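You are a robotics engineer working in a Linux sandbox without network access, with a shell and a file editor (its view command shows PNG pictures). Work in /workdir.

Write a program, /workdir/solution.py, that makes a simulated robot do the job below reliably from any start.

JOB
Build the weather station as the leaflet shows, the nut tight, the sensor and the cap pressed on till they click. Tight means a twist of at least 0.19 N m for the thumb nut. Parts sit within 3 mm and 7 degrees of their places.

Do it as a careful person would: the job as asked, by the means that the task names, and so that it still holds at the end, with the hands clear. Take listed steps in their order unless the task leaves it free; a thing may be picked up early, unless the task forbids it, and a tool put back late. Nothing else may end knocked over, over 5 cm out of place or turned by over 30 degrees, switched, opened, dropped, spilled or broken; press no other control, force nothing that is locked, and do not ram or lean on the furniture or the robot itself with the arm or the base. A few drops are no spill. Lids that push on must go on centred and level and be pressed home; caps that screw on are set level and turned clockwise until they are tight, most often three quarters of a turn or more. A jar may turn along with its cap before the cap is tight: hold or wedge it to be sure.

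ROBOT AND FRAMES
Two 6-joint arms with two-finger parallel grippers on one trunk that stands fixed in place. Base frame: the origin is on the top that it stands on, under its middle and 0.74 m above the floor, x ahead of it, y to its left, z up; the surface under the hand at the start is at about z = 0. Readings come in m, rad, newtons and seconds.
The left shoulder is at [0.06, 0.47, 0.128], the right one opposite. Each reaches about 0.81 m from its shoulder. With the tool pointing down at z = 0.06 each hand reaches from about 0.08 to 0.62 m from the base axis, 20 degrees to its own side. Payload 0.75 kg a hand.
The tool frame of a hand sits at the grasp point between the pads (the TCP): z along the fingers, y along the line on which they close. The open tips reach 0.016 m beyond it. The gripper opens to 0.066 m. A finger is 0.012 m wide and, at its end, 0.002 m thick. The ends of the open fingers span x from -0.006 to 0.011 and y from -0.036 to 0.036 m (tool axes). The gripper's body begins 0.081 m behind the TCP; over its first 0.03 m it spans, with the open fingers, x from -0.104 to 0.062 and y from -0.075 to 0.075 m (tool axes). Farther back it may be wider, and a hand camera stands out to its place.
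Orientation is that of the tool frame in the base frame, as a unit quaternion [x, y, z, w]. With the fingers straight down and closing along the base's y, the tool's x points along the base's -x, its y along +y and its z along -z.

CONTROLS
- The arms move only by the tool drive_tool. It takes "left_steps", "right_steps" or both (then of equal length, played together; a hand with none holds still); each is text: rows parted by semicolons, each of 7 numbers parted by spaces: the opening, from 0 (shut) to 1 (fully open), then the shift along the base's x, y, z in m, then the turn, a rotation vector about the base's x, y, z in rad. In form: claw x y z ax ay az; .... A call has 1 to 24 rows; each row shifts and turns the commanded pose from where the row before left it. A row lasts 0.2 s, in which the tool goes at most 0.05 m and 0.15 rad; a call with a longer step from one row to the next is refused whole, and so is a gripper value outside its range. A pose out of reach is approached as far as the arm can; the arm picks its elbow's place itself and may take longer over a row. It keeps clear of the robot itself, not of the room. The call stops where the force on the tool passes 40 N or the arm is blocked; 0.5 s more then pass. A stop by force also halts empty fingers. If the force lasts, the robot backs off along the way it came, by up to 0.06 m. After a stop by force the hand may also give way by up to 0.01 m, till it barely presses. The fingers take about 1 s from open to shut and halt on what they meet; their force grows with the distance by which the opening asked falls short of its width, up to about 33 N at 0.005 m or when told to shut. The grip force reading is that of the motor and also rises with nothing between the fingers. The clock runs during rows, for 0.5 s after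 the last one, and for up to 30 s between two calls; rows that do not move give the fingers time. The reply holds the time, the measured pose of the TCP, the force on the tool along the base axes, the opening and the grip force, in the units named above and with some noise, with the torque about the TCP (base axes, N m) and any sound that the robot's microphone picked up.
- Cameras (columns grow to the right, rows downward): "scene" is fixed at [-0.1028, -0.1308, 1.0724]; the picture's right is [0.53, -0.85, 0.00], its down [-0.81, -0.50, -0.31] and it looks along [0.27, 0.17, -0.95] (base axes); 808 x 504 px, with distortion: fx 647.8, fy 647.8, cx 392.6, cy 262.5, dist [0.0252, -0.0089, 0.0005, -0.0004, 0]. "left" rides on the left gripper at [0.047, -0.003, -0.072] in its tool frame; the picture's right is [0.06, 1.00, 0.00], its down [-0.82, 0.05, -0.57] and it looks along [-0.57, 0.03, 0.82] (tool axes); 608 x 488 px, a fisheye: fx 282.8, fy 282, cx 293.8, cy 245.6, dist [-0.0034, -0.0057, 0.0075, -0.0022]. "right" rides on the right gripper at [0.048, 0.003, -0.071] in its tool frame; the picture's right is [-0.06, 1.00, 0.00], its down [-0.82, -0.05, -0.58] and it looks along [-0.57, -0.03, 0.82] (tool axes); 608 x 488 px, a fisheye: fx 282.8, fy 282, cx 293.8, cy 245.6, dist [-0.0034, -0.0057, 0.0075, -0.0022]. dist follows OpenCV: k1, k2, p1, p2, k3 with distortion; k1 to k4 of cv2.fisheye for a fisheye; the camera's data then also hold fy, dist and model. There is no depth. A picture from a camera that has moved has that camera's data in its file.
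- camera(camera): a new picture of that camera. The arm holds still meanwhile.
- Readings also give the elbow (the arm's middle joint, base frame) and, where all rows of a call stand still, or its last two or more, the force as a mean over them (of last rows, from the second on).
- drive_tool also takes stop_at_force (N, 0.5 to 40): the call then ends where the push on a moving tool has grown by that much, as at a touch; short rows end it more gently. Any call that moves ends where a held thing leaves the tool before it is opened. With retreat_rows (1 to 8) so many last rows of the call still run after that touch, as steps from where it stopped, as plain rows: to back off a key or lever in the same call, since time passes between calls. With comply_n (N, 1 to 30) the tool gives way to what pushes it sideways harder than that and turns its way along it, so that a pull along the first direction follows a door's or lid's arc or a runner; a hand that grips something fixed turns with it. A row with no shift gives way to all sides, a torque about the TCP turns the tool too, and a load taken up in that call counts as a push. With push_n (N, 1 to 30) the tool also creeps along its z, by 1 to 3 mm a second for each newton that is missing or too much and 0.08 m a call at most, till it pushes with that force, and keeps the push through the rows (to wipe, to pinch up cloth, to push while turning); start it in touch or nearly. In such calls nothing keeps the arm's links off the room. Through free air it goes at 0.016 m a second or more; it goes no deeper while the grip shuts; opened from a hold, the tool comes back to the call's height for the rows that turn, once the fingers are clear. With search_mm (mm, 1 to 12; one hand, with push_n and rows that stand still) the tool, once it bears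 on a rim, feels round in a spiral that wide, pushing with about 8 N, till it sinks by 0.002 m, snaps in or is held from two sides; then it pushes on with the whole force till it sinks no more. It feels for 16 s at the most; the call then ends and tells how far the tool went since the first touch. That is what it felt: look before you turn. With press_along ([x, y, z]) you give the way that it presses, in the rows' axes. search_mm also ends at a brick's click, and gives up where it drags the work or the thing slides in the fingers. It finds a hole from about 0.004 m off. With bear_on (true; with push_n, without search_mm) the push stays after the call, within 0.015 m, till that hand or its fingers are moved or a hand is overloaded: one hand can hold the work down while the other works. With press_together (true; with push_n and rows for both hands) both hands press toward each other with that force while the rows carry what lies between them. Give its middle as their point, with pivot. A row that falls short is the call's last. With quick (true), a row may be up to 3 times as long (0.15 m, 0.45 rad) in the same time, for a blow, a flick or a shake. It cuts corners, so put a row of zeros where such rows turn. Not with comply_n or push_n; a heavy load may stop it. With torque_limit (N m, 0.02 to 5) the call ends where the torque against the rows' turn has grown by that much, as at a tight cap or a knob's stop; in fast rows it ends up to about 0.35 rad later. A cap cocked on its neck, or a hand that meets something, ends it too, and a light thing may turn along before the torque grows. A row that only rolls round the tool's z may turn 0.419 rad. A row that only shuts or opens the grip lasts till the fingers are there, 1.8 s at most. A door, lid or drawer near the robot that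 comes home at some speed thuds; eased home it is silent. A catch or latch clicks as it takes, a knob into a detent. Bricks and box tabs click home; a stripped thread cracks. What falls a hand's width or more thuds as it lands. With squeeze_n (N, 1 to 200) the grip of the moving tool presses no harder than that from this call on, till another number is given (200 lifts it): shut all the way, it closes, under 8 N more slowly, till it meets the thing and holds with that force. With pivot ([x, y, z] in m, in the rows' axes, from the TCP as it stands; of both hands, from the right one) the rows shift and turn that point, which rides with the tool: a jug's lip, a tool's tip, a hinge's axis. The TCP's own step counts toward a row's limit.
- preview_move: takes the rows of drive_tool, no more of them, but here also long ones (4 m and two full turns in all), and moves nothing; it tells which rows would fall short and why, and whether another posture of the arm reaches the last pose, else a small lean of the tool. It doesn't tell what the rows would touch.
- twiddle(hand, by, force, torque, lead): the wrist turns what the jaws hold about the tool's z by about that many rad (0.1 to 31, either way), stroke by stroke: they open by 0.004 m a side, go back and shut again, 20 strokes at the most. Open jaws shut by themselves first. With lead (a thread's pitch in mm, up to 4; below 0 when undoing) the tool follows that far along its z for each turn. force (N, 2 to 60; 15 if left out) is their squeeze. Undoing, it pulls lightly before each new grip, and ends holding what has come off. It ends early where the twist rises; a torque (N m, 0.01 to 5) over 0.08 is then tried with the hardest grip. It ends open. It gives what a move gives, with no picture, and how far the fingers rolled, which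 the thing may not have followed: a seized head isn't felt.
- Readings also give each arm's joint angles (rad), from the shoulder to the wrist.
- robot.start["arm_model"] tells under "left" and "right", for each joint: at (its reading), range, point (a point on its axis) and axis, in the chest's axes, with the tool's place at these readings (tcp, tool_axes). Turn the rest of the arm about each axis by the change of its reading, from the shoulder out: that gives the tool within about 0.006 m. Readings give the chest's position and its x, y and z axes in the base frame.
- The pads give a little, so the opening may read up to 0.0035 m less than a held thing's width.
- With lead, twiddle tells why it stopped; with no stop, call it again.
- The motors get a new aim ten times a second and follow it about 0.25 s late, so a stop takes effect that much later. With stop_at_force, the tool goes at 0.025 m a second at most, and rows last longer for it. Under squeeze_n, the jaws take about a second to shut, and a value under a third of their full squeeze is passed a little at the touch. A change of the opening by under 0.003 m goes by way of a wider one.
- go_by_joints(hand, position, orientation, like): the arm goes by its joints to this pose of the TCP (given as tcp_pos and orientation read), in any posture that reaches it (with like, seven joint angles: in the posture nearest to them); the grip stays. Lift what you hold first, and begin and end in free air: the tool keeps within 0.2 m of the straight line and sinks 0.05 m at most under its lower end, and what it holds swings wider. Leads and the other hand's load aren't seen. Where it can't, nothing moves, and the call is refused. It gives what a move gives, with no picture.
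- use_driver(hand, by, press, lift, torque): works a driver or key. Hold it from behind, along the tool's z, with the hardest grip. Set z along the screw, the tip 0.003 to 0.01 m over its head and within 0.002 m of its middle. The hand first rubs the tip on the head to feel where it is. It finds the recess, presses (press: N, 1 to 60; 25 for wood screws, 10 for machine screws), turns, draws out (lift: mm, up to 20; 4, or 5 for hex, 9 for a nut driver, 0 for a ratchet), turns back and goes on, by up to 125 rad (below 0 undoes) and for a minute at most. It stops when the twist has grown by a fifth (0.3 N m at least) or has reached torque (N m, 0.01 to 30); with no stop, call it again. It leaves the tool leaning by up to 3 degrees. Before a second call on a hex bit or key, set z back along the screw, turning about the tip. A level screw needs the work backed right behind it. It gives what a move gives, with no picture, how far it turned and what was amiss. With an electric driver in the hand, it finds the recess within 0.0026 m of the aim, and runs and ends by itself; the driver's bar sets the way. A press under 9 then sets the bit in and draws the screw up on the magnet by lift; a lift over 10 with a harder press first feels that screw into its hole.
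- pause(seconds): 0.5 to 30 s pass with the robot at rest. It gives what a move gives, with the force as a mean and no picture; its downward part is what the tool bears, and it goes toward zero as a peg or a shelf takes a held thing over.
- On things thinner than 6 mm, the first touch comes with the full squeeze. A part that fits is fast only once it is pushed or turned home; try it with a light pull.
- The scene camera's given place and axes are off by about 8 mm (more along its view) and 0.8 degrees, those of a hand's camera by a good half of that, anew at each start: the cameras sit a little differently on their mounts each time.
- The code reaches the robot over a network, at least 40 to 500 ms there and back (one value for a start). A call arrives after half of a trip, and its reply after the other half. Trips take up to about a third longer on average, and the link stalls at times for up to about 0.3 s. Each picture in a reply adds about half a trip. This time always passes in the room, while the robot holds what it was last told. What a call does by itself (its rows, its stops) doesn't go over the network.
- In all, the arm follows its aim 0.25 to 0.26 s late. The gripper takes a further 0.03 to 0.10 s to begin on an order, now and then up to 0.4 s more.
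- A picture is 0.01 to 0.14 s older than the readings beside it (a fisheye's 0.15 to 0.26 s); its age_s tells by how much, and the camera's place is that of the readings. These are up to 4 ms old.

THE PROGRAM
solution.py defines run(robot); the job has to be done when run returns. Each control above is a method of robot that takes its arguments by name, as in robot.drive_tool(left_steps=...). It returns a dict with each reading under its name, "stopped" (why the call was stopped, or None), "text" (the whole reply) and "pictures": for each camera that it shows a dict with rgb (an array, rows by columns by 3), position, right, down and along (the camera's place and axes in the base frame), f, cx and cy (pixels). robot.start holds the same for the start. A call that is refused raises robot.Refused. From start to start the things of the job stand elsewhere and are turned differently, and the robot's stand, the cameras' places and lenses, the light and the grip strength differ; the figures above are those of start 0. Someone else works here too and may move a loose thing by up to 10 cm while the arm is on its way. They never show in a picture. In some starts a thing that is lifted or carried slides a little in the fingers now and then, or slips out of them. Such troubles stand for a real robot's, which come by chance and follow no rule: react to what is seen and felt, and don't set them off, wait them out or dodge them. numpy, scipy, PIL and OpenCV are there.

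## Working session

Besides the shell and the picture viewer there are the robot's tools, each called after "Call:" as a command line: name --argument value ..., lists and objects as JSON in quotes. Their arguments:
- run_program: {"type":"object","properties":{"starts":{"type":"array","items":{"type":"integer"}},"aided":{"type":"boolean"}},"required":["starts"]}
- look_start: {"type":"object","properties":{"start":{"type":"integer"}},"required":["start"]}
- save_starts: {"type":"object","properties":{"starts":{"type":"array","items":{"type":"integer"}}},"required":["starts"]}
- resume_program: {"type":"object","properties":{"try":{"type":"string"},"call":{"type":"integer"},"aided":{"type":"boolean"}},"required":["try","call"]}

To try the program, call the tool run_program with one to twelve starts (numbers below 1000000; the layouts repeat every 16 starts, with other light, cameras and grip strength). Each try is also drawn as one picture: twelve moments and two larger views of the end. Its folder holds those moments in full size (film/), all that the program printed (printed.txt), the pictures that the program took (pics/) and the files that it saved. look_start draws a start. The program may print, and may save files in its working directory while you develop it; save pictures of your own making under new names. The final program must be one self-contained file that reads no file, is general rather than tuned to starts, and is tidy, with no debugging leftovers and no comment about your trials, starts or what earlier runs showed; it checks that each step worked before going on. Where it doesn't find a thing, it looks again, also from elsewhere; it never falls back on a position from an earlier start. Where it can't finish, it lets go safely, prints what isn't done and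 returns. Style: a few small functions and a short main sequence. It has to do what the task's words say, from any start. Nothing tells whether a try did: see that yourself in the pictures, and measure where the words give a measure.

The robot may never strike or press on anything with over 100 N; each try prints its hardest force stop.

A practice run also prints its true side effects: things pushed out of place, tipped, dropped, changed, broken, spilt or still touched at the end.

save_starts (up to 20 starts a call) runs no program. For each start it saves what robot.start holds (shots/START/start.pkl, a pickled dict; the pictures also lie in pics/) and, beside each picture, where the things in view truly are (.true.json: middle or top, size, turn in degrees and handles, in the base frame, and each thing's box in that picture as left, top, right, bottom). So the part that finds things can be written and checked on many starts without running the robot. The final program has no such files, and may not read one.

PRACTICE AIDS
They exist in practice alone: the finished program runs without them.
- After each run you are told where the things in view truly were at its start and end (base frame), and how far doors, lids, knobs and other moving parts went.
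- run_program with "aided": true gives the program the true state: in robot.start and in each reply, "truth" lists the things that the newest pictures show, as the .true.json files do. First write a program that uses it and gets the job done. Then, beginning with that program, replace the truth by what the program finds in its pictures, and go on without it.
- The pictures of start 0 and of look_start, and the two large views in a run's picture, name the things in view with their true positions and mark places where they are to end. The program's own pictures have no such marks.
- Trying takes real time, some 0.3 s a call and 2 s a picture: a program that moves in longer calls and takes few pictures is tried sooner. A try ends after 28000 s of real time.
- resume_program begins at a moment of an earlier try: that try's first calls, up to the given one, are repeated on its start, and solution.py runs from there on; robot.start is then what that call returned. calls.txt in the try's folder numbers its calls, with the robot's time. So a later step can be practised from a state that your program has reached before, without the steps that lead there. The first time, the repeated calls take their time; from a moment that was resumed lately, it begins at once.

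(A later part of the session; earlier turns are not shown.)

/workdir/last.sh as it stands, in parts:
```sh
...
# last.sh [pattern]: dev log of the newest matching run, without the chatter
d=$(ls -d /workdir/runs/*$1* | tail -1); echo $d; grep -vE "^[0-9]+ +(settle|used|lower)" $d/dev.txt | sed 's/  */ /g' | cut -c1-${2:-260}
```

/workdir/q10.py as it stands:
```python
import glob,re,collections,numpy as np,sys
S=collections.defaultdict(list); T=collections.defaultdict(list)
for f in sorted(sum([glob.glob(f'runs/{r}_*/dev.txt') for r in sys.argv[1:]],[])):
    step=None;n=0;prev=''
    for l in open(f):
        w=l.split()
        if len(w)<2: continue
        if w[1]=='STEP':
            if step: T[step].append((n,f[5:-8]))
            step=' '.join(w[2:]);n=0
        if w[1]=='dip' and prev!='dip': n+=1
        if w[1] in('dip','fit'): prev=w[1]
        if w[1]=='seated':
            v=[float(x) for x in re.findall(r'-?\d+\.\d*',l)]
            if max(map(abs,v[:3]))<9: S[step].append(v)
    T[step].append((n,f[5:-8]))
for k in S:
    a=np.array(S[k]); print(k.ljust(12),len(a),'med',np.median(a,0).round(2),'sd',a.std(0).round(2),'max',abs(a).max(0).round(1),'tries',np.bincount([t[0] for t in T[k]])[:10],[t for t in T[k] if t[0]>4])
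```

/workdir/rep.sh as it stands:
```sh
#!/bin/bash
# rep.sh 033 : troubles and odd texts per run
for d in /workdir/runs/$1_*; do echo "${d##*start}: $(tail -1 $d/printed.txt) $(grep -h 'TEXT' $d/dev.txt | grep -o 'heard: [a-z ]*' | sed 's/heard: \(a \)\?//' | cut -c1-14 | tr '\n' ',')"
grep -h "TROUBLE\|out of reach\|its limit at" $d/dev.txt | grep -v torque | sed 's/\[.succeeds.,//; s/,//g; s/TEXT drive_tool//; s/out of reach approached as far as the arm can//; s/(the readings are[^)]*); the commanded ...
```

Call:
run_program --starts '[76,77,78,79,80,81,82,83,84,88,89,90]'

```text
start 76: the program ran to its end; ended at 1979 s after 855 calls; force stops 0; side effects: none; picture: runs/038_start76/film.png
truly, at the start (base frame, m): mast foot middle [0.273, 0.107, 0.086], turned -84.0 degrees; louvre dish middle [0.391, 0.063, 0.008], turned 27.0 degrees; louvre dish middle [0.315, 0.277, 0.008], turned 19.0 degrees; louvre dish middle [0.132, 0.157, 0.008], turned 71.0 degrees; louvre dish middle [0.272, 0.415, 0.008], turned -162.0 degrees; roof dish middle [0.367, 0.393, 0.008], turned -116.0 degrees; ball bearing middle [0.208, -0.079, 0.021], turned -95.0 degrees; rotor hub middle [0.152, -0.23, 0.019], turned -146.0 degrees; wind cup middle [0.468, -0.18, 0.008], turned -46.0 degrees; wind cup middle [0.169, -0.354, 0.008], turned -97.0 degrees; wind cup middle [0.533, -0.076, 0.008], turned 66.0 degrees; humidity sensor middle [0.311, -0.156, 0.021], turned 111.0 degrees; thumb nut middle [0.429, -0.078, 0.007], turned 2.0 degrees; mast cap middle [0.393, -0.019, 0.012], turned -141.0 degrees; parts board middle [0.241, -0.127, 0.014], turned -95.0 degrees; leaflet middle [0.55, 0.19, 0.133], turned -92.0 degrees
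truly, at the end (base frame, m): mast foot middle [0.236, 0.113, 0.086], turned -48.0 degrees; louvre dish middle [0.236, 0.113, 0.1], turned -105.0 degrees; louvre dish middle [0.236, 0.113, 0.084], turned -60.0 degrees; louvre dish middle [0.236, 0.113, 0.052], turned -104.0 degrees; louvre dish middle [0.236, 0.113, 0.068], turned 120.0 degrees; roof dish middle [0.237, 0.114, 0.116], turned -176.0 degrees; rotor hub middle [0.237, 0.113, 0.151], turned -56.0 degrees; wind cup middle [0.26, 0.151, 0.166], turned 64.0 degrees; wind cup middle [0.258, 0.074, 0.166], turned -56.0 degrees; wind cup middle [0.192, 0.115, 0.166], turned -176.0 degrees; humidity sensor middle [0.222, 0.101, 0.029], turned 132.0 degrees; mast cap middle [0.236, 0.113, 0.176], turned -170.0 degrees; parts board middle [0.241, -0.127, 0.014], turned -95.0 degrees; leaflet middle [0.55, 0.19, 0.133], turned -92.0 degrees
Trouble: the fingers missed the cup
left 0 t=1979 cpu=465

start 77: the program ran to its end; ended at 1822 s after 858 calls; force stops 0; side effects: none; picture: runs/038_start77/film.png
truly, at the start (base frame, m): mast foot middle [0.217, 0.11, 0.086], turned 122.0 degrees; louvre dish middle [0.442, 0.341, 0.008], turned 81.0 degrees; louvre dish middle [0.133, -0.025, 0.008], turned -44.0 degrees; louvre dish middle [0.39, 0.242, 0.008], turned -168.0 degrees; louvre dish middle [0.108, 0.274, 0.008], turned 166.0 degrees; roof dish middle [0.266, 0.292, 0.008], turned -50.0 degrees; ball bearing middle [0.257, -0.1, 0.021], turned -90.0 degrees; rotor hub middle [0.305, -0.231, 0.022], turned 2.0 degrees; wind cup middle [0.193, -0.129, 0.008], turned 64.0 degrees; wind cup middle [0.408, 0.118, 0.008], turned -8.0 degrees; wind cup middle [0.308, -0.372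, 0.008], turned -146.0 degrees; humidity sensor middle [0.235, 0.005, 0.01], turned -52.0 degrees; thumb nut middle [0.395, -0.212, 0.007], turned -116.0 degrees; mast cap middle [0.318, 0.065, 0.012], turned 146.0 degrees; parts board middle [0.295, -0.145, 0.014], turned -90.0 degrees; leaflet middle [0.573, -0.014, 0.133], turned -92.0 degrees
truly, at the end (base frame, m): mast foot middle [0.21, 0.137, 0.086], turned 70.0 degrees; louvre dish middle [0.21, 0.137, 0.084], turned 114.0 degrees; louvre dish middle [0.21, 0.137, 0.1], turned 17.0 degrees; louvre dish middle [0.209, 0.137, 0.052], turned -54.0 degrees; louvre dish middle [0.21, 0.137, 0.068], turned -90.0 degrees; roof dish middle [0.21, 0.137, 0.116], turned 106.0 degrees; rotor hub middle [0.21, 0.137, 0.151], turned -1.0 degrees; wind cup middle [0.192, 0.178, 0.166], turned 119.0 degrees; wind cup middle [0.254, 0.132, 0.166], turned -1.0 degrees; wind cup middle [0.183, 0.101, 0.166], turned -121.0 degrees; humidity sensor middle [0.228, 0.131, 0.029], turned 73.0 degrees; mast cap middle [0.21, 0.137, 0.176], turned -139.0 degrees; parts board middle [0.295, -0.145, 0.014], turned -90.0 degrees
Trouble: the fingers cannot get at the cup
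left 0 t=1822 cpu=457

start 78: the program ran to its end; ended at 116 s after 64 calls; force stops 0; side effects: none; picture: runs/038_start78/film.png
truly, at the start (base frame, m): mast foot middle [0.306, 0.099, 0.086], turned 105.0 degrees; louvre dish middle [0.15, 0.147, 0.008], turned -63.0 degrees; louvre dish middle [0.34, 0.21, 0.008], turned -99.0 degrees; louvre dish middle [0.231, 0.309, 0.008], turned -169.0 degrees; louvre dish middle [0.459, 0.34, 0.008], turned -43.0 degrees; roof dish middle [0.143, 0.323, 0.008], turned 107.0 degrees; ball bearing middle [0.257, -0.1, 0.021], turned -90.0 degrees; rotor hub middle [0.411, 0.038, 0.011], turned 178.0 degrees; wind cup middle [0.421, -0.159, 0.008], turned -3.0 degrees; wind cup middle [0.129, -0.281, 0.008], turned -81.0 degrees; wind cup middle [0.175, 0.053, 0.008], turned 80.0 degrees; humidity sensor middle [0.2, -0.131, 0.01], turned -89.0 degrees; thumb nut middle [0.335, -0.028, 0.018], turned 77.0 degrees; mast cap middle [0.434, 0.166, 0.012], turned -150.0 degrees; parts board middle [0.295, -0.145, 0.014], turned -90.0 degrees; leaflet middle [0.57, 0.053, 0.133], turned -87.0 degrees
truly, at the end (base frame, m): mast foot middle [0.306, 0.099, 0.086], turned 105.0 degrees; louvre dish middle [0.15, 0.147, 0.008], turned -63.0 degrees; louvre dish middle [0.34, 0.21, 0.008], turned -99.0 degrees; louvre dish middle [0.231, 0.309, 0.008], turned -169.0 degrees; louvre dish middle [0.459, 0.34, 0.008], turned -43.0 degrees; roof dish middle [0.143, 0.323, 0.008], turned 107.0 degrees; ball bearing middle [0.257, -0.1, 0.021], turned -90.0 degrees; rotor hub middle [0.411, 0.038, 0.011], turned 178.0 degrees; wind cup middle [0.421, -0.159, 0.008], turned -3.0 degrees; wind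 cup middle [0.129, -0.281, 0.008], turned -81.0 degrees; wind cup middle [0.175, 0.053, 0.008], turned 80.0 degrees; humidity sensor middle [0.2, -0.131, 0.01], turned -89.0 degrees; thumb nut middle [0.335, -0.028, 0.018], turned 77.0 degrees; mast cap middle [0.434, 0.166, 0.012], turned -150.0 degrees; parts board middle [0.295, -0.145, 0.014], turned -90.0 degrees; leaflet middle [0.57, 0.053, 0.133], turned -87.0 degrees
^^^^^^^^^^^^^^^^^^^^^^^^^^^
  File "solution.py", line 1887, in fit
    before=[b.pose for b in spreads]; _fit(views,spreads,others,**kw); who=sys._getframe(1).f_code.co_name
                                      ~~~~^^^^^^^^^^^^^^^^^^^^^^^^^^^
  File "solution.py", line 598, in fit
    body.match = match_of(views, body, bodies + list(others))
                 ~~~~~~~~^^^^^^^^^^^^^^^^^^^^^^^^^^^^^^^^^^^^
  File "solution.py", line 552, in match_of
    miss, clear, size = all_misses(views, body, bodies, 0.6 * MM)
    ^^^^^^^^^^^^^^^^^
ValueError: not enough values to unpack (expected 3, got 0)

left 13 t=116 cpu=35

start 79: the program ran to its end; ended at 558 s after 227 calls; force stops 0; side effects: none; picture: runs/038_start79/film.png
truly, at the start (base frame, m): mast foot middle [0.179, 0.04, 0.086], turned 32.0 degrees; louvre dish middle [0.307, 0.297, 0.008], turned -129.0 degrees; louvre dish middle [0.065, 0.209, 0.008], turned -144.0 degrees; louvre dish middle [0.294, 0.141, 0.008], turned 82.0 degrees; louvre dish middle [0.299, -0.007, 0.008], turned -28.0 degrees; roof dish middle [0.067, 0.316, 0.008], turned 65.0 degrees; ball bearing middle [0.207, -0.15, 0.021], turned -90.0 degrees; rotor hub middle [0.157, -0.327, 0.017], turned 55.0 degrees; wind cup middle [0.392, -0.177, 0.008], turned 97.0 degrees; wind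 cup middle [0.029, -0.092, 0.008], turned 137.0 degrees; wind cup middle [0.255, -0.199, 0.019], turned 146.0 degrees; humidity sensor middle [0.293, -0.156, 0.021], turned 58.0 degrees; thumb nut middle [0.33, -0.294, 0.01], turned 165.0 degrees; mast cap middle [0.368, 0.174, 0.012], turned -95.0 degrees; parts board middle [0.245, -0.195, 0.014], turned -90.0 degrees; leaflet middle [0.539, 0.077, 0.133], turned -86.0 degrees
truly, at the end (base frame, m): mast foot middle [0.179, 0.04, 0.086], turned 32.0 degrees; louvre dish middle [0.179, 0.041, 0.052], turned 41.0 degrees; louvre dish middle [-0.005, 0.101, 0.008], turned 123.0 degrees; louvre dish middle [0.294, 0.141, 0.008], turned 82.0 degrees; louvre dish middle [0.299, -0.007, 0.008], turned -28.0 degrees; roof dish middle [0.067, 0.316, 0.008], turned 65.0 degrees; ball bearing middle [0.207, -0.15, 0.021], turned -90.0 degrees; rotor hub middle [0.157, -0.327, 0.017], turned 55.0 degrees; wind cup middle [0.392, -0.177, 0.008], turned 97.0 degrees; wind cup middle [0.029, -0.092, 0.008], turned 137.0 degrees; wind cup middle [0.255, -0.199, 0.019], turned 146.0 degrees; humidity sensor middle [0.189, 0.024, 0.029], turned 31.0 degrees; thumb nut middle [0.33, -0.294, 0.01], turned 165.0 degrees; mast cap middle [0.368, 0.174, 0.012], turned -95.0 degrees; parts board middle [0.245, -0.195, 0.014], turned -90.0 degrees; leaflet middle [0.539, 0.077, 0.133], turned -86.0 degrees
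Trouble: stopped in row 24 (left hand): the held thing left the tool; the commanded pose is now the measured one
^^^^^^^^^^^^^^^^^^^^^^^^^^^
  File "solution.py", line 1887, in fit
    before=[b.pose for b in spreads]; _fit(views,spreads,others,**kw); who=sys._getframe(1).f_code.co_name
                                      ~~~~^^^^^^^^^^^^^^^^^^^^^^^^^^^
  File "solution.py", line 598, in fit
    body.match = match_of(views, body, bodies + list(others))
                 ~~~~~~~~^^^^^^^^^^^^^^^^^^^^^^^^^^^^^^^^^^^^
  File "solution.py", line 552, in match_of
    miss, clear, size = all_misses(views, body, bodies, 0.6 * MM)
    ^^^^^^^^^^^^^^^^^
ValueError: not enough values to unpack (expected 3, got 0)

left 11 t=557 cpu=58

start 80: the program ran to its end; ended at 127 s after 64 calls; force stops 0; side effects: none; picture: runs/038_start80/film.png
truly, at the start (base frame, m): mast foot middle [0.326, -0.005, 0.086], turned -7.0 degrees; louvre dish middle [0.151, 0.053, 0.008], turned -88.0 degrees; louvre dish middle [0.347, 0.098, 0.008], turned -177.0 degrees; louvre dish middle [0.126, 0.343, 0.008], turned 65.0 degrees; louvre dish middle [0.154, 0.197, 0.008], turned -105.0 degrees; roof dish middle [0.386, 0.27, 0.008], turned 175.0 degrees; ball bearing middle [0.257, -0.2, 0.021], turned -90.0 degrees; rotor hub middle [0.351, -0.411, 0.011], turned -23.0 degrees; wind cup middle [0.415, -0.176, 0.008], turned 55.0 degrees; wind cup middle [0.454, -0.296, 0.008], turned -35.0 degrees; wind cup middle [0.213, -0.2, 0.011], turned 141.0 degrees; humidity sensor middle [0.416, -0.385, 0.01], turned -9.0 degrees; thumb nut middle [0.188, -0.107, 0.007], turned -167.0 degrees; mast cap middle [0.37, 0.207, 0.012], turned 0.0 degrees; parts board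 middle [0.295, -0.245, 0.014], turned -90.0 degrees; leaflet middle [0.567, -0.024, 0.133], turned -92.0 degrees
truly, at the end (base frame, m): mast foot middle [0.326, -0.005, 0.086], turned -7.0 degrees; louvre dish middle [0.151, 0.053, 0.008], turned -88.0 degrees; louvre dish middle [0.347, 0.098, 0.008], turned -177.0 degrees; louvre dish middle [0.126, 0.343, 0.008], turned 65.0 degrees; louvre dish middle [0.154, 0.197, 0.008], turned -105.0 degrees; roof dish middle [0.386, 0.27, 0.008], turned 175.0 degrees; ball bearing middle [0.257, -0.2, 0.021], turned -90.0 degrees; rotor hub middle [0.351, -0.411, 0.011], turned -23.0 degrees; wind cup middle [0.415, -0.176, 0.008], turned 55.0 degrees; wind cup middle [0.454, -0.296, 0.008], turned -35.0 degrees; wind cup middle [0.213, -0.2, 0.011], turned 141.0 degrees; humidity sensor middle [0.416, -0.385, 0.01], turned -9.0 degrees; thumb nut middle [0.188, -0.107, 0.007], turned -167.0 degrees; mast cap middle [0.37, 0.207, 0.012], turned 0.0 degrees; parts board middle [0.295, -0.245, 0.014], turned -90.0 degrees; leaflet middle [0.567, -0.024, 0.133], turned -92.0 degrees
^^^^^^^^^^^^^^^^^^^^^^^^^^^
  File "solution.py", line 1887, in fit
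    before=[b.pose for b in spreads]; _fit(views,spreads,others,**kw); who=sys._getframe(1).f_code.co_name
                                      ~~~~^^^^^^^^^^^^^^^^^^^^^^^^^^^
  File "solution.py", line 598, in fit
    body.match = match_of(views, body, bodies + list(others))
                 ~~~~~~~~^^^^^^^^^^^^^^^^^^^^^^^^^^^^^^^^^^^^
  File "solution.py", line 552, in match_of
    miss, clear, size = all_misses(views, body, bodies, 0.6 * MM)
    ^^^^^^^^^^^^^^^^^
ValueError: not enough values to unpack (expected 3, got 0)

left 13 t=127 cpu=64

start 81: the program ran to its end; ended at 1889 s after 855 calls; force stops 0; side effects: none; picture: runs/038_start81/film.png
truly, at the start (base frame, m): mast foot middle [0.308, 0.021, 0.086], turned -87.0 degrees; louvre dish middle [0.07, 0.132, 0.008], turned -28.0 degrees; louvre dish middle [0.329, 0.133, 0.008], turned 164.0 degrees; louvre dish middle [0.364, 0.256, 0.008], turned -5.0 degrees; louvre dish middle [0.183, 0.271, 0.008], turned 106.0 degrees; roof dish middle [0.338, 0.395, 0.008], turned 155.0 degrees; ball bearing middle [0.264, -0.151, 0.021], turned -90.0 degrees; rotor hub middle [0.207, -0.259, 0.017], turned -142.0 degrees; wind cup middle [0.481, -0.194, 0.008], turned 58.0 degrees; wind cup middle [0.192, 0.035, 0.008], turned 29.0 degrees; wind cup middle [0.12, -0.097, 0.008], turned 102.0 degrees; humidity sensor middle [0.395, -0.05, 0.01], turned 14.0 degrees; thumb nut middle [0.173, -0.085, 0.007], turned 1.0 degrees; mast cap middle [0.226, 0.169, 0.012], turned -102.0 degrees; parts board middle [0.302, -0.196, 0.014], turned -90.0 degrees; leaflet middle [0.546, 0.119, 0.133], turned -85.0 degrees
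truly, at the end (base frame, m): mast foot middle [0.261, 0.03, 0.086], turned -125.0 degrees; louvre dish middle [0.261, 0.03, 0.052], turned 162.0 degrees; louvre dish middle [0.261, 0.03, 0.084], turned 86.0 degrees; louvre dish middle [0.261, 0.03, 0.1], turned 131.0 degrees; louvre dish middle [0.261, 0.03, 0.068], turned -71.0 degrees; roof dish middle [0.261, 0.03, 0.116], turned 42.0 degrees; rotor hub middle [0.261, 0.03, 0.151], turned -25.0 degrees; wind cup middle [0.222, 0.008, 0.166], turned -145.0 degrees; wind cup middle [0.3, 0.008, 0.166], turned -25.0 degrees; wind cup middle [0.262, 0.075, 0.166], turned 95.0 degrees; humidity sensor middle [0.245, 0.041, 0.029], turned -126.0 degrees; thumb nut middle [0.261, 0.03, 0.131], turned 162.0 degrees; mast cap middle [0.261, 0.03, 0.176], turned -140.0 degrees; parts board middle [0.302, -0.196, 0.014], turned -90.0 degrees; leaflet middle [0.546, 0.119, 0.133], turned -85.0 degrees
Trouble: the fingers missed the cup
left 0 t=1889 cpu=464

start 82: the program ran to its end; ended at 117 s after 64 calls; force stops 0; side effects: none; picture: runs/038_start82/film.png
truly, at the start (base frame, m): mast foot middle [0.25, 0.007, 0.086], turned -8.0 degrees; louvre dish middle [0.145, 0.216, 0.008], turned 19.0 degrees; louvre dish middle [0.377, -0.018, 0.008], turned 172.0 degrees; louvre dish middle [0.184, 0.345, 0.008], turned -68.0 degrees; louvre dish middle [0.33, 0.187, 0.008], turned -26.0 degrees; roof dish middle [0.135, -0.01, 0.008], turned 39.0 degrees; ball bearing middle [0.257, -0.2, 0.021], turned -90.0 degrees; rotor hub middle [0.428, -0.337, 0.011], turned -165.0 degrees; wind cup middle [0.115, -0.109, 0.008], turned 118.0 degrees; wind cup middle [0.342, -0.187, 0.018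], turned 169.0 degrees; wind cup middle [0.383, -0.132, 0.008], turned -48.0 degrees; humidity sensor middle [0.39, -0.266, 0.01], turned 5.0 degrees; thumb nut middle [0.178, -0.249, 0.007], turned -165.0 degrees; mast cap middle [0.367, -0.076, 0.012], turned 71.0 degrees; parts board middle [0.295, -0.245, 0.014], turned -90.0 degrees; leaflet middle [0.574, -0.056, 0.133], turned -91.0 degrees
truly, at the end (base frame, m): mast foot middle [0.25, 0.007, 0.086], turned -8.0 degrees; louvre dish middle [0.145, 0.216, 0.008], turned 19.0 degrees; louvre dish middle [0.377, -0.018, 0.008], turned 172.0 degrees; louvre dish middle [0.184, 0.345, 0.008], turned -68.0 degrees; louvre dish middle [0.33, 0.187, 0.008], turned -26.0 degrees; roof dish middle [0.135, -0.01, 0.008], turned 39.0 degrees; ball bearing middle [0.257, -0.2, 0.021], turned -90.0 degrees; rotor hub middle [0.428, -0.337, 0.011], turned -165.0 degrees; wind cup middle [0.115, -0.109, 0.008], turned 118.0 degrees; wind cup middle [0.342, -0.187, 0.018], turned 169.0 degrees; wind cup middle [0.383, -0.132, 0.008], turned -48.0 degrees; humidity sensor middle [0.39, -0.266, 0.01], turned 5.0 degrees; thumb nut middle [0.178, -0.249, 0.007], turned -165.0 degrees; mast cap middle [0.367, -0.076, 0.012], turned 71.0 degrees; parts board middle [0.295, -0.245, 0.014], turned -90.0 degrees; leaflet middle [0.574, -0.056, 0.133], turned -91.0 degrees
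^^^^^^^^^^^^^^^^^^^^^^^^^^^
  File "solution.py", line 1887, in fit
    before=[b.pose for b in spreads]; _fit(views,spreads,others,**kw); who=sys._getframe(1).f_code.co_name
                                      ~~~~^^^^^^^^^^^^^^^^^^^^^^^^^^^
  File "solution.py", line 598, in fit
    body.match = match_of(views, body, bodies + list(others))
                 ~~~~~~~~^^^^^^^^^^^^^^^^^^^^^^^^^^^^^^^^^^^^
  File "solution.py", line 552, in match_of
    miss, clear, size = all_misses(views, body, bodies, 0.6 * MM)
    ^^^^^^^^^^^^^^^^^
ValueError: not enough values to unpack (expected 3, got 0)

left 13 t=117 cpu=33

start 83: the program ran to its end; ended at 116 s after 64 calls; force stops 0; side effects: none; picture: runs/038_start83/film.png
truly, at the start (base frame, m): mast foot middle [0.127, -0.011, 0.086], turned 92.0 degrees; louvre dish middle [0.263, 0.012, 0.008], turned -95.0 degrees; louvre dish middle [-0.003, 0.167, 0.008], turned -122.0 degrees; louvre dish middle [0.069, 0.285, 0.008], turned 107.0 degrees; louvre dish middle [0.171, 0.247, 0.008], turned 75.0 degrees; roof dish middle [0.278, 0.332, 0.008], turned -17.0 degrees; ball bearing middle [0.107, -0.2, 0.021], turned -90.0 degrees; rotor hub middle [0.151, -0.27, 0.022], turned -169.0 degrees; wind cup middle [-0.084, -0.245, 0.008], turned -152.0 degrees; wind cup middle [0.309, -0.292, 0.008], turned -83.0 degrees; wind cup middle [0.275, -0.212, 0.008], turned 17.0 degrees; humidity sensor middle [0.232, 0.065, 0.01], turned -35.0 degrees; thumb nut middle [0.238, -0.104, 0.007], turned 120.0 degrees; mast cap middle [0.301, -0.408, 0.012], turned 121.0 degrees; leaflet middle [0.432, 0.043, 0.133], turned -96.0 degrees; parts board middle [0.145, -0.245, 0.014], turned -90.0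 degrees
truly, at the end (base frame, m): mast foot middle [0.127, -0.011, 0.086], turned 92.0 degrees; louvre dish middle [0.263, 0.012, 0.008], turned -95.0 degrees; louvre dish middle [-0.003, 0.167, 0.008], turned -122.0 degrees; louvre dish middle [0.069, 0.285, 0.008], turned 107.0 degrees; louvre dish middle [0.171, 0.247, 0.008], turned 75.0 degrees; roof dish middle [0.278, 0.332, 0.008], turned -17.0 degrees; ball bearing middle [0.107, -0.2, 0.021], turned -90.0 degrees; rotor hub middle [0.151, -0.27, 0.022], turned -169.0 degrees; wind cup middle [-0.084, -0.245, 0.008], turned -152.0 degrees; wind cup middle [0.309, -0.292, 0.008], turned -83.0 degrees; wind cup middle [0.275, -0.212, 0.008], turned 17.0 degrees; humidity sensor middle [0.232, 0.065, 0.01], turned -35.0 degrees; thumb nut middle [0.238, -0.104, 0.007], turned 120.0 degrees; mast cap middle [0.301, -0.408, 0.012], turned 121.0 degrees; parts board middle [0.145, -0.245, 0.014], turned -90.0 degrees; leaflet middle [0.432, 0.043, 0.133], turned -96.0 degrees
^^^^^^^^^^^^^^^^^^^^^^^^^^^
  File "solution.py", line 1887, in fit
    before=[b.pose for b in spreads]; _fit(views,spreads,others,**kw); who=sys._getframe(1).f_code.co_name
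                                      ~~~~^^^^^^^^^^^^^^^^^^^^^^^^^^^
  File "solution.py", line 598, in fit
    body.match = match_of(views, body, bodies + list(others))
                 ~~~~~~~~^^^^^^^^^^^^^^^^^^^^^^^^^^^^^^^^^^^^
  File "solution.py", line 552, in match_of
    miss, clear, size = all_misses(views, body, bodies, 0.6 * MM)
    ^^^^^^^^^^^^^^^^^
ValueError: not enough values to unpack (expected 3, got 0)

left 13 t=116 cpu=35

start 84: the program ran to its end; ended at 113 s after 64 calls; force stops 0; side effects: none; picture: runs/038_start84/film.png
truly, at the start (base frame, m): mast foot middle [0.245, 0.019, 0.086], turned -118.0 degrees; louvre dish middle [0.374, 0.327, 0.008], turned 106.0 degrees; louvre dish middle [0.278, 0.279, 0.008], turned 22.0 degrees; louvre dish middle [0.077, 0.135, 0.008], turned 167.0 degrees; louvre dish middle [0.159, 0.225, 0.008], turned 159.0 degrees; roof dish middle [0.323, 0.451, 0.008], turned -153.0 degrees; ball bearing middle [0.207, -0.15, 0.021], turned -90.0 degrees; rotor hub middle [0.155, -0.272, 0.017], turned 112.0 degrees; wind cup middle [0.375, -0.134, 0.008], turned -103.0 degrees; wind cup middle [0.384, 0.075, 0.008], turned -158.0 degrees; wind cup middle [0.068, -0.031, 0.008], turned -142.0 degrees; humidity sensor middle [0.235, -0.215, 0.021], turned -53.0 degrees; thumb nut middle [0.371, -0.281, 0.007], turned -21.0 degrees; mast cap middle [0.217, 0.16, 0.012], turned 118.0 degrees; leaflet middle [0.544, 0.029, 0.133], turned -87.0 degrees; parts board middle [0.245, -0.195, 0.014], turned -90.0 degrees
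truly, at the end (base frame, m): mast foot middle [0.245, 0.019, 0.086], turned -118.0 degrees; louvre dish middle [0.374, 0.327, 0.008], turned 106.0 degrees; louvre dish middle [0.278, 0.279, 0.008], turned 22.0 degrees; louvre dish middle [0.077, 0.135, 0.008], turned 167.0 degrees; louvre dish middle [0.159, 0.225, 0.008], turned 159.0 degrees; roof dish middle [0.323, 0.451, 0.008], turned -153.0 degrees; ball bearing middle [0.207, -0.15, 0.021], turned -90.0 degrees; rotor hub middle [0.155, -0.272, 0.017], turned 112.0 degrees; wind cup middle [0.375, -0.134, 0.008], turned -103.0 degrees; wind cup middle [0.384, 0.075, 0.008], turned -158.0 degrees; wind cup middle [0.068, -0.031, 0.008], turned -142.0 degrees; humidity sensor middle [0.235, -0.215, 0.021], turned -53.0 degrees; thumb nut middle [0.371, -0.281, 0.007], turned -21.0 degrees; mast cap middle [0.217, 0.16, 0.012], turned 118.0 degrees; parts board middle [0.245, -0.195, 0.014], turned -90.0 degrees; leaflet middle [0.544, 0.029, 0.133], turned -87.0 degrees
^^^^^^^^^^^^^^^^^^^^^^^^^^^
  File "solution.py", line 1887, in fit
    before=[b.pose for b in spreads]; _fit(views,spreads,others,**kw); who=sys._getframe(1).f_code.co_name
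                                      ~~~~^^^^^^^^^^^^^^^^^^^^^^^^^^^
  File "solution.py", line 598, in fit
    body.match = match_of(views, body, bodies + list(others))
                 ~~~~~~~~^^^^^^^^^^^^^^^^^^^^^^^^^^^^^^^^^^^^
  File "solution.py", line 552, in match_of
    miss, clear, size = all_misses(views, body, bodies, 0.6 * MM)
    ^^^^^^^^^^^^^^^^^
ValueError: not enough values to unpack (expected 3, got 0)

left 13 t=113 cpu=28

start 88: the program ran to its end; ended at 147 s after 64 calls; force stops 0; side effects: none; picture: runs/038_start88/film.png
truly, at the start (base frame, m): mast foot middle [0.291, -0.004, 0.086], turned 103.0 degrees; louvre dish middle [0.228, 0.343, 0.008], turned 38.0 degrees; louvre dish middle [0.316, 0.346, 0.008], turned 0.0 degrees; louvre dish middle [0.367, 0.187, 0.008], turned -149.0 degrees; louvre dish middle [0.092, 0.194, 0.008], turned 77.0 degrees; roof dish middle [0.273, 0.113, 0.008], turned 67.0 degrees; ball bearing middle [0.257, -0.2, 0.021], turned -90.0 degrees; rotor hub middle [0.173, -0.153, 0.011], turned 163.0 degrees; wind cup middle [0.09, 0.096, 0.008], turned 122.0 degrees; wind cup middle [0.246, -0.306, 0.018], turned -7.0 degrees; wind cup middle [0.413, -0.219, 0.008], turned 43.0 degrees; humidity sensor middle [0.371, -0.396, 0.01], turned -71.0 degrees; thumb nut middle [0.285, -0.334, 0.018], turned -169.0 degrees; mast cap middle [0.175, -0.422, 0.012], turned -156.0 degrees; leaflet middle [0.547, -0.102, 0.133], turned -87.0 degrees; parts board middle [0.295, -0.245, 0.014], turned -90.0 degrees
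truly, at the end (base frame, m): mast foot middle [0.291, -0.004, 0.086], turned 103.0 degrees; louvre dish middle [0.228, 0.343, 0.008], turned 38.0 degrees; louvre dish middle [0.316, 0.346, 0.008], turned 0.0 degrees; louvre dish middle [0.367, 0.187, 0.008], turned -149.0 degrees; louvre dish middle [0.092, 0.194, 0.008], turned 77.0 degrees; roof dish middle [0.273, 0.113, 0.008], turned 67.0 degrees; ball bearing middle [0.257, -0.2, 0.021], turned -90.0 degrees; rotor hub middle [0.173, -0.153, 0.011], turned 163.0 degrees; wind cup middle [0.09, 0.096, 0.008], turned 122.0 degrees; wind cup middle [0.246, -0.306, 0.018], turned -7.0 degrees; wind cup middle [0.413, -0.219, 0.008], turned 43.0 degrees; humidity sensor middle [0.371, -0.396, 0.01], turned -71.0 degrees; thumb nut middle [0.285, -0.334, 0.018], turned -169.0 degrees; mast cap middle [0.175, -0.422, 0.012], turned -156.0 degrees; parts board middle [0.295, -0.245, 0.014], turned -90.0 degrees; leaflet middle [0.547, -0.102, 0.133], turned -87.0 degrees
^^^^^^^^^^^^^^^^^^^^^^^^^^^
  File "solution.py", line 1887, in fit
    before=[b.pose for b in spreads]; _fit(views,spreads,others,**kw); who=sys._getframe(1).f_code.co_name
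                                      ~~~~^^^^^^^^^^^^^^^^^^^^^^^^^^^
  File "solution.py", line 598, in fit
    body.match = match_of(views, body, bodies + list(others))
                 ~~~~~~~~^^^^^^^^^^^^^^^^^^^^^^^^^^^^^^^^^^^^
  File "solution.py", line 552, in match_of
    miss, clear, size = all_misses(views, body, bodies, 0.6 * MM)
    ^^^^^^^^^^^^^^^^^
ValueError: not enough values to unpack (expected 3, got 0)

left 13 t=146 cpu=28

start 89: the program ran to its end; ended at 2016 s after 911 calls; force stops 0; side effects: none; picture: runs/038_start89/film.png
truly, at the start (base frame, m): mast foot middle [0.135, 0.003, 0.086], turned 72.0 degrees; louvre dish middle [0.104, 0.16, 0.008], turned 21.0 degrees; louvre dish middle [0.103, 0.352, 0.008], turned -97.0 degrees; louvre dish middle [0.26, 0.093, 0.008], turned 172.0 degrees; louvre dish middle [0.311, 0.301, 0.008], turned -128.0 degrees; roof dish middle [0.212, 0.198, 0.008], turned -36.0 degrees; ball bearing middle [0.207, -0.2, 0.021], turned -90.0 degrees; rotor hub middle [0.194, -0.279, 0.022], turned -136.0 degrees; wind cup middle [0.031, -0.216, 0.008], turned -131.0 degrees; wind cup middle [0.333, -0.166, 0.011], turned 1.0 degrees; wind cup middle [0.322, -0.041, 0.008], turned 53.0 degrees; humidity sensor middle [0.182, -0.395, 0.005], turned 154.0 degrees; thumb nut middle [0.162, -0.101, 0.007], turned -104.0 degrees; mast cap middle [0.444, -0.336, 0.012], turned -39.0 degrees; leaflet middle [0.519, 0.065, 0.133], turned -94.0 degrees; parts board middle [0.245, -0.245, 0.014], turned -90.0 degrees
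truly, at the end (base frame, m): mast foot middle [0.168, 0.045, 0.086], turned -18.0 degrees; louvre dish middle [0.168, 0.045, 0.068], turned -123.0 degrees; louvre dish middle [0.168, 0.045, 0.1], turned -123.0 degrees; louvre dish middle [0.168, 0.045, 0.084], turned 12.0 degrees; louvre dish middle [0.168, 0.045, 0.052], turned -79.0 degrees; roof dish middle [0.168, 0.045, 0.116], turned -91.0 degrees; rotor hub middle [0.168, 0.045, 0.151], turned 165.0 degrees; wind cup middle [0.175, 0.001, 0.166], turned -75.0 degrees; wind cup middle [0.126, 0.06, 0.166], turned 165.0 degrees; wind cup middle [0.202, 0.074, 0.166], turned 45.0 degrees; humidity sensor middle [0.162, 0.027, 0.029], turned -18.0 degrees; mast cap middle [0.168, 0.045, 0.176], turned 8.0 degrees; parts board middle [0.245, -0.246, 0.014], turned -90.0 degrees; leaflet middle [0.519, 0.065, 0.133], turned -94.0 degrees
Trouble: the fingers cannot get at the sensor
left 0 t=2016 cpu=440

start 90: the program ran to its end; ended at 116 s after 64 calls; force stops 0; side effects: none; picture: runs/038_start90/film.png
truly, at the start (base frame, m): mast foot middle [0.223, 0.023, 0.086], turned 63.0 degrees; louvre dish middle [0.231, 0.142, 0.008], turned -4.0 degrees; louvre dish middle [0.34, 0.161, 0.008], turned -133.0 degrees; louvre dish middle [0.204, 0.33, 0.008], turned -90.0 degrees; louvre dish middle [0.366, 0.365, 0.008], turned 9.0 degrees; roof dish middle [0.279, 0.341, 0.008], turned 80.0 degrees; ball bearing middle [0.257, -0.15, 0.021], turned -90.0 degrees; rotor hub middle [0.411, -0.213, 0.011], turned -150.0 degrees; wind cup middle [0.336, -0.385, 0.008], turned -166.0 degrees; wind cup middle [0.442, -0.029, 0.008], turned 100.0 degrees; wind cup middle [0.226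, -0.326, 0.009], turned -50.0 degrees; humidity sensor middle [0.369, -0.004, 0.01], turned -72.0 degrees; thumb nut middle [0.174, -0.192, 0.007], turned 126.0 degrees; mast cap middle [0.107, -0.145, 0.012], turned 180.0 degrees; parts board middle [0.295, -0.195, 0.014], turned -90.0 degrees; leaflet middle [0.588, -0.081, 0.133], turned -89.0 degrees
truly, at the end (base frame, m): mast foot middle [0.223, 0.023, 0.086], turned 63.0 degrees; louvre dish middle [0.231, 0.142, 0.008], turned -4.0 degrees; louvre dish middle [0.34, 0.161, 0.008], turned -133.0 degrees; louvre dish middle [0.204, 0.33, 0.008], turned -90.0 degrees; louvre dish middle [0.366, 0.365, 0.008], turned 9.0 degrees; roof dish middle [0.279, 0.341, 0.008], turned 80.0 degrees; ball bearing middle [0.257, -0.15, 0.021], turned -90.0 degrees; rotor hub middle [0.411, -0.213, 0.011], turned -150.0 degrees; wind cup middle [0.336, -0.385, 0.008], turned -166.0 degrees; wind cup middle [0.442, -0.029, 0.008], turned 100.0 degrees; wind cup middle [0.226, -0.326, 0.009], turned -50.0 degrees; humidity sensor middle [0.369, -0.004, 0.01], turned -72.0 degrees; thumb nut middle [0.174, -0.192, 0.007], turned 126.0 degrees; mast cap middle [0.107, -0.145, 0.012], turned 180.0 degrees; parts board middle [0.295, -0.195, 0.014], turned -90.0 degrees; leaflet middle [0.588, -0.081, 0.133], turned -89.0 degrees
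^^^^^^^^^^^^^^^^^^^^^^^^^^^
  File "solution.py", line 1887, in fit
    before=[b.pose for b in spreads]; _fit(views,spreads,others,**kw); who=sys._getframe(1).f_code.co_name
                                      ~~~~^^^^^^^^^^^^^^^^^^^^^^^^^^^
  File "solution.py", line 598, in fit
    body.match = match_of(views, body, bodies + list(others))
                 ~~~~~~~~^^^^^^^^^^^^^^^^^^^^^^^^^^^^^^^^^^^^
  File "solution.py", line 552, in match_of
    miss, clear, size = all_misses(views, body, bodies, 0.6 * MM)
    ^^^^^^^^^^^^^^^^^
ValueError: not enough values to unpack (expected 3, got 0)

left 13 t=116 cpu=30
```

```bash
cd /workdir; ./rep.sh 038 | grep -v "left 13"; for s in 76 77 81 89; do echo == $s; grep -E "plan (cup|sensor)|TROUBLE| gap .* (4.20|6.60|32.20|14.00|8.80)$" runs/038_start$s/dev.txt | sed 's/\[.*//' | tr '\n' ';'; echo; grep " roll " runs/038_start$s/dev.txt | awk '{printf "%s ",$NF}'; grep "fit observe nut" runs/038_start$s/dev.txt | tail -1 | sed 's/.*rel//'; grep stock runs/038_start$s/dev.txt | grep -o "cup[^]]*]" | tr '\n' ' ' | sed 's/  */ /g'; echo; done; python q10.py 038; cat t52.py | head -30
```

```text
76: left 0 t=1979 cpu=465 snap,snap,
    633 TROUBLE the fingers missed the cup  mount_cup put_on bring choose lay_out take]
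77: left 0 t=1822 cpu=457 snap,snap,
    627 TROUBLE the fingers cannot get at the cup  mount_cup put_on bring take]
79: left 11 t=557 cpu=58 snap,thud ,
    163 TROUBLE stopped in row 24 (left hand): the held thing left the tool; the commanded pose is now the measured one  stack put_on bring carry travel follow]
81: left 0 t=1889 cpu=464 snap,snap,
    656 TROUBLE the fingers missed the cup  mount_cup put_on bring choose lay_out take]
89: left 0 t=2016 cpu=440 snap,snap,
    71  {} right hand : row 4 (row 4: the arm would meet the robots body; short by 0.005 m and 0.0 rad)
    72  {} right hand : row 1 (row 1: the arm would meet the robots body; short by 0.013 m and 0.017 rad)
    73  {} right hand : row 1 (row 1: the arm would meet the robots body; short by 0.013 m and 0.017 rad)
    74  {} right hand : row 1 (row 1: the arm would meet the robots body; short by 0.012 m and 0.017 rad)
    75  {} right hand : row 1 (row 1: the arm would meet the robots body; short by 0.013 m and 0.017 rad)
    76  {} right hand : row 1 (row 1: the arm would meet the robots body; short by 0.013 m and 0.017 rad)
    77  {} right hand : row 1 (row 1: the arm would meet the robots body; short by 0.012 m and 0.017 rad)
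    78  {} right hand : row 1 (row 1: the arm would meet the robots body; short by 0.013 m and 0.017 rad)
    79  {} right hand : row 1 (row 1: the arm would meet the robots body; short by 0.013 m and 0.017 rad)
    80 TROUBLE the fingers cannot get at the sensor  mount_sensor put_on bring choose lay_out take]
== 76
84 plan sensor right 0.32 50.00 14.00 ;92 gap 12.70 14.00;589 plan cup right 1.19 90.00 4.20 ;597 gap 3.70 4.20;626 plan cup right 2.64 94.98 32.20 ;633 gap 0.00 32.20;633 TROUBLE the fingers missed the cup ;713 plan cup right 2.92 95.08 32.20 ;720 gap 31.30 32.20;746 plan cup right 1.93 90.00 4.20 ;753 gap 3.70 4.20;783 plan cup right 2.70 90.00 32.20 ;793 gap 32.30 32.20;820 plan cup right 1.32 90.00 4.20 ;827 gap 3.70 4.20;
0.02 0.00 -0.03 0.03 0.06 -0.00 0.14 0.11 0.15 0.12 0.17 0.18 -0.09 0.53  [  0.1  -0.1 123.8] [0.2 0.4] 100
cup 0.92 [ 167. -327. 8.] cup 0.86 [ 443. -162. 6.] cup 0.95 [ 520. -103. 6.] cup 0.98 [ 175. -329. 7.] cup 0.94 [ 521. -103. 5.] 
== 77
65 plan sensor left 1.19 40.00 14.00 ;72 gap 12.70 14.00;612 plan cup right 2.03 90.00 4.20 ;627 TROUBLE the fingers cannot get at the cup ;698 plan cup left 1.89 90.00 4.20 ;705 gap 3.80 4.20;732 plan cup right 1.90 90.00 4.20 ;747 gap 4.90 4.20;807 plan cup right 3.01 90.00 4.20 ;815 gap 3.80 4.20;
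0.02 0.05 0.01 0.03 -0.00 0.04 0.14 0.18 0.14 0.10 0.12 0.13 0.12 -0.09 0.52  [ -0.7   0.6 123.7] [ 0.8 -0.8] 114
cup 0.90 [ 326. -358. 6.] cup 0.95 [ 182. -156. 7.] cup 0.85 [381. 116. 7.] cup 0.90 [ 326. -358. 5.] cup 0.89 [ 182. -155. 8.] cup 0.81 [382. 115. 6.] 
== 81
84 plan sensor right 0.63 40.00 14.00 ;92 gap 12.90 14.00;611 plan cup right 2.76 90.00 4.20 ;618 gap 4.00 4.20;646 plan cup right 2.50 90.00 32.20 ;656 gap 0.00 32.20;656 TROUBLE the fingers missed the cup ;761 plan cup right 4.42 90.00 4.20 ;770 gap 4.00 4.20;804 plan cup left 2.92 97.05 32.20 ;813 gap 31.70 32.20;820 plan cup left 1.17 90.00 4.20 ;828 gap 4.00 4.20;
0.04 0.04 -0.00 0.05 -0.01 0.03 0.11 0.10 0.12 0.06 0.14 0.19 -0.12 0.28 0.53  [  0.6   0.3 123.6] [-0.8 -0.6] 102
cup 0.96 [163. 20. 7.] cup 0.90 [ 462. -220. 5.] cup 0.79 [ 119. -122. 2.] cup 0.70 [160. 21. 7.] cup 0.90 [ 463. -220. 4.] 
== 89
65 plan sensor right 6.44 110.00 14.00 ;80 TROUBLE the fingers cannot get at the sensor ;149 plan sensor right 9.58 129.53 14.00 ;165 gap 12.90 14.00;192 plan sensor right 2.44 60.00 14.00 ;208 gap 12.90 14.00;767 plan cup right 1.17 90.00 4.20 ;774 gap 3.80 4.20;804 plan cup left 1.37 90.00 4.20 ;813 gap 3.80 4.20;860 plan cup right 4.25 90.00 4.20 ;871 gap 3.80 4.20;
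0.02 0.01 0.02 0.03 0.05 0.03 0.03 0.05 0.06 0.05 0.06 0.09 0.16 0.35 0.47  [  0.  -0. 124.] [ 0.2 -0.2] -1
cup 0.91 [ 53. -193. 7.] cup 0.84 [311. -60. 6.] cup 0.74 [ 311. -165. 14.] cup 0.84 [ 53. -193. 8.] cup 0.82 [311. -60. 7.] cup 0.81 [ 311. -165. 19.] 
the sensor   5 med [ 0.12  0.05 -0.47  1.09] sd [0.26 0.27 0.15 0.49] max [0.4 0.5 0.6 1.7] tries [0 5] []
louvre 1     5 med [0.22 0.01 0.08 0.17] sd [0.28 0.17 0.06 0.11] max [0.4 0.4 0.1 0.4] tries [0 5] []
louvre 2     4 med [0.   0.32 0.01 0.23] sd [0.36 0.35 0.13 0.07] max [0.6 0.5 0.2 0.3] tries [1 4] []
louvre 3     4 med [ 0.34 -0.34  0.07  0.18] sd [0.28 0.22 0.12 0.06] max [0.5 0.4 0.2 0.3] tries [0 4] []
louvre 4     4 med [ 0.06 -0.16 -0.05  0.1 ] sd [0.25 0.14 0.12 0.05] max [0.5 0.2 0.2 0.2] tries [0 4] []
the roof     4 med [ 0.22  0.32 -0.62  0.55] sd [0.2  0.16 0.53 0.46] max [0.4 0.5 1.8 1.3] tries [0 4] []
the nut      4 med [-0.42 -0.04 -0.26  0.69] sd [0.29 0.29 0.08 0.44] max [0.5 0.5 0.3 1.2] tries [0 4] []
the bearing  4 med [ 0.01  0.06 -0.18  0.76] sd [0.34 0.37 0.14 0.1 ] max [0.6 0.6 0.4 0.9] tries [0 4] []
the hub      4 med [-0.04 -0.11  0.1   0.29] sd [0.61 0.45 0.15 0.13] max [1.2 0.8 0.2 0.5] tries [0 4] []
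the cap      4 med [-0.08  0.11  0.06  0.6 ] sd [0.2  0.11 0.15 0.33] max [0.3 0.3 0.2 1.2] tries [0 4] []
cup 1        4 med [0.56 0.1  0.46 2.79] sd [0.04 0.26 0.19 0.84] max [0.6 0.5 0.7 3.7] tries [0 4] []
cup 2        4 med [0.32 0.4  0.19 2.26] sd [0.32 0.37 0.19 0.6 ] max [0.7 0.7 0.2 3.2] tries [0 3 1] []
cup 3        4 med [ 0.45  0.56 -0.07  1.69] sd [0.31 0.45 0.29 0.96] max [0.8 1.3 0.6 3.2] tries [0 2 2] []
from rp import *
import st
def truth(d,n0):
    T={}
    for l in readlog(d):
        if l[0]>n0:
            for t in l[3].get('truth') or []: T[(t['name'].split()[-1] if 'dish' not in t['name'] else t['name'].split()[0],*np.round(np.array(t['centre'])*100).astype(int)[:2].tolist())]=t
    return [(k[0],np.array(t['centre']),t.get('tilt',0)) for k,t in T.items() if k[0] not in('leaflet','board','foot')]
def case(name):
    R=Run(name); f=R.d+'/state_messed.pkl'; n0=pickle.load(open(f,'rb'))['n']; arms=state(f); th=arms[0].things
    for b in th: b.shape=SHAPES[b.kind]
    V=[R.view(n,arms) for n in R.shots if n>n0]
    T=truth(R.d,n0) or [(b.kind,(b.corners().max(0)+b.corners().min(0))/2,round(angle_between(b.pose[:3,2],Z)/DEG)) for b in of_kind(th,*FALLEN)]
    return R,arms,th,V,T
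if __name__=='__main__':
  for name in sys.argv[1:]:
    R,arms,th,V,T=case(name); base=without(th,*of_kind(th,*FALLEN)); charts=table_maps(V,base); print(name)
    for kind in FALLEN:
        peaks=sorted((p for c in charts for p in likely_poses(c,kind,0)),key=lambda p:-p[0])
        for k,c,tilt in T:
            if k!=kind: continue
            res={}; cnt=collections.Counter()
            for rank,(s,fr) in enumerate(peaks):
                b=Body(kind,resting(kind,fr,base)); up=round(angle_between(fr[:3,2],Z)/DEG/90)*90; up=str(up)+('^' if kind=='cup' and fr[2,1]<0 else 's' if abs(fr[2,0])>.9 else '')
                if length((b.middle()-c)[:2])<.025 and cnt[up]<4:
                    cnt[up]+=1; m=refit(V,b,base); res[up]=max(res.get(up,(0,)),(m,rank,(b.pose[2,3]-resting(kind,b.pose,base)[2,3])/MM,angle_between(b.pose[2,:3],fr[2,:3])/DEG))
            print(' ',k,tilt,'|',' | '.join(f'{u}: {v[0]:.2f} #{v[1]} h{v[2]:.0f} l{v[3]:.0f}' for u,v in sorted(res.items(),key=lambda x:-x[1][0]) if len(v)>1))
```

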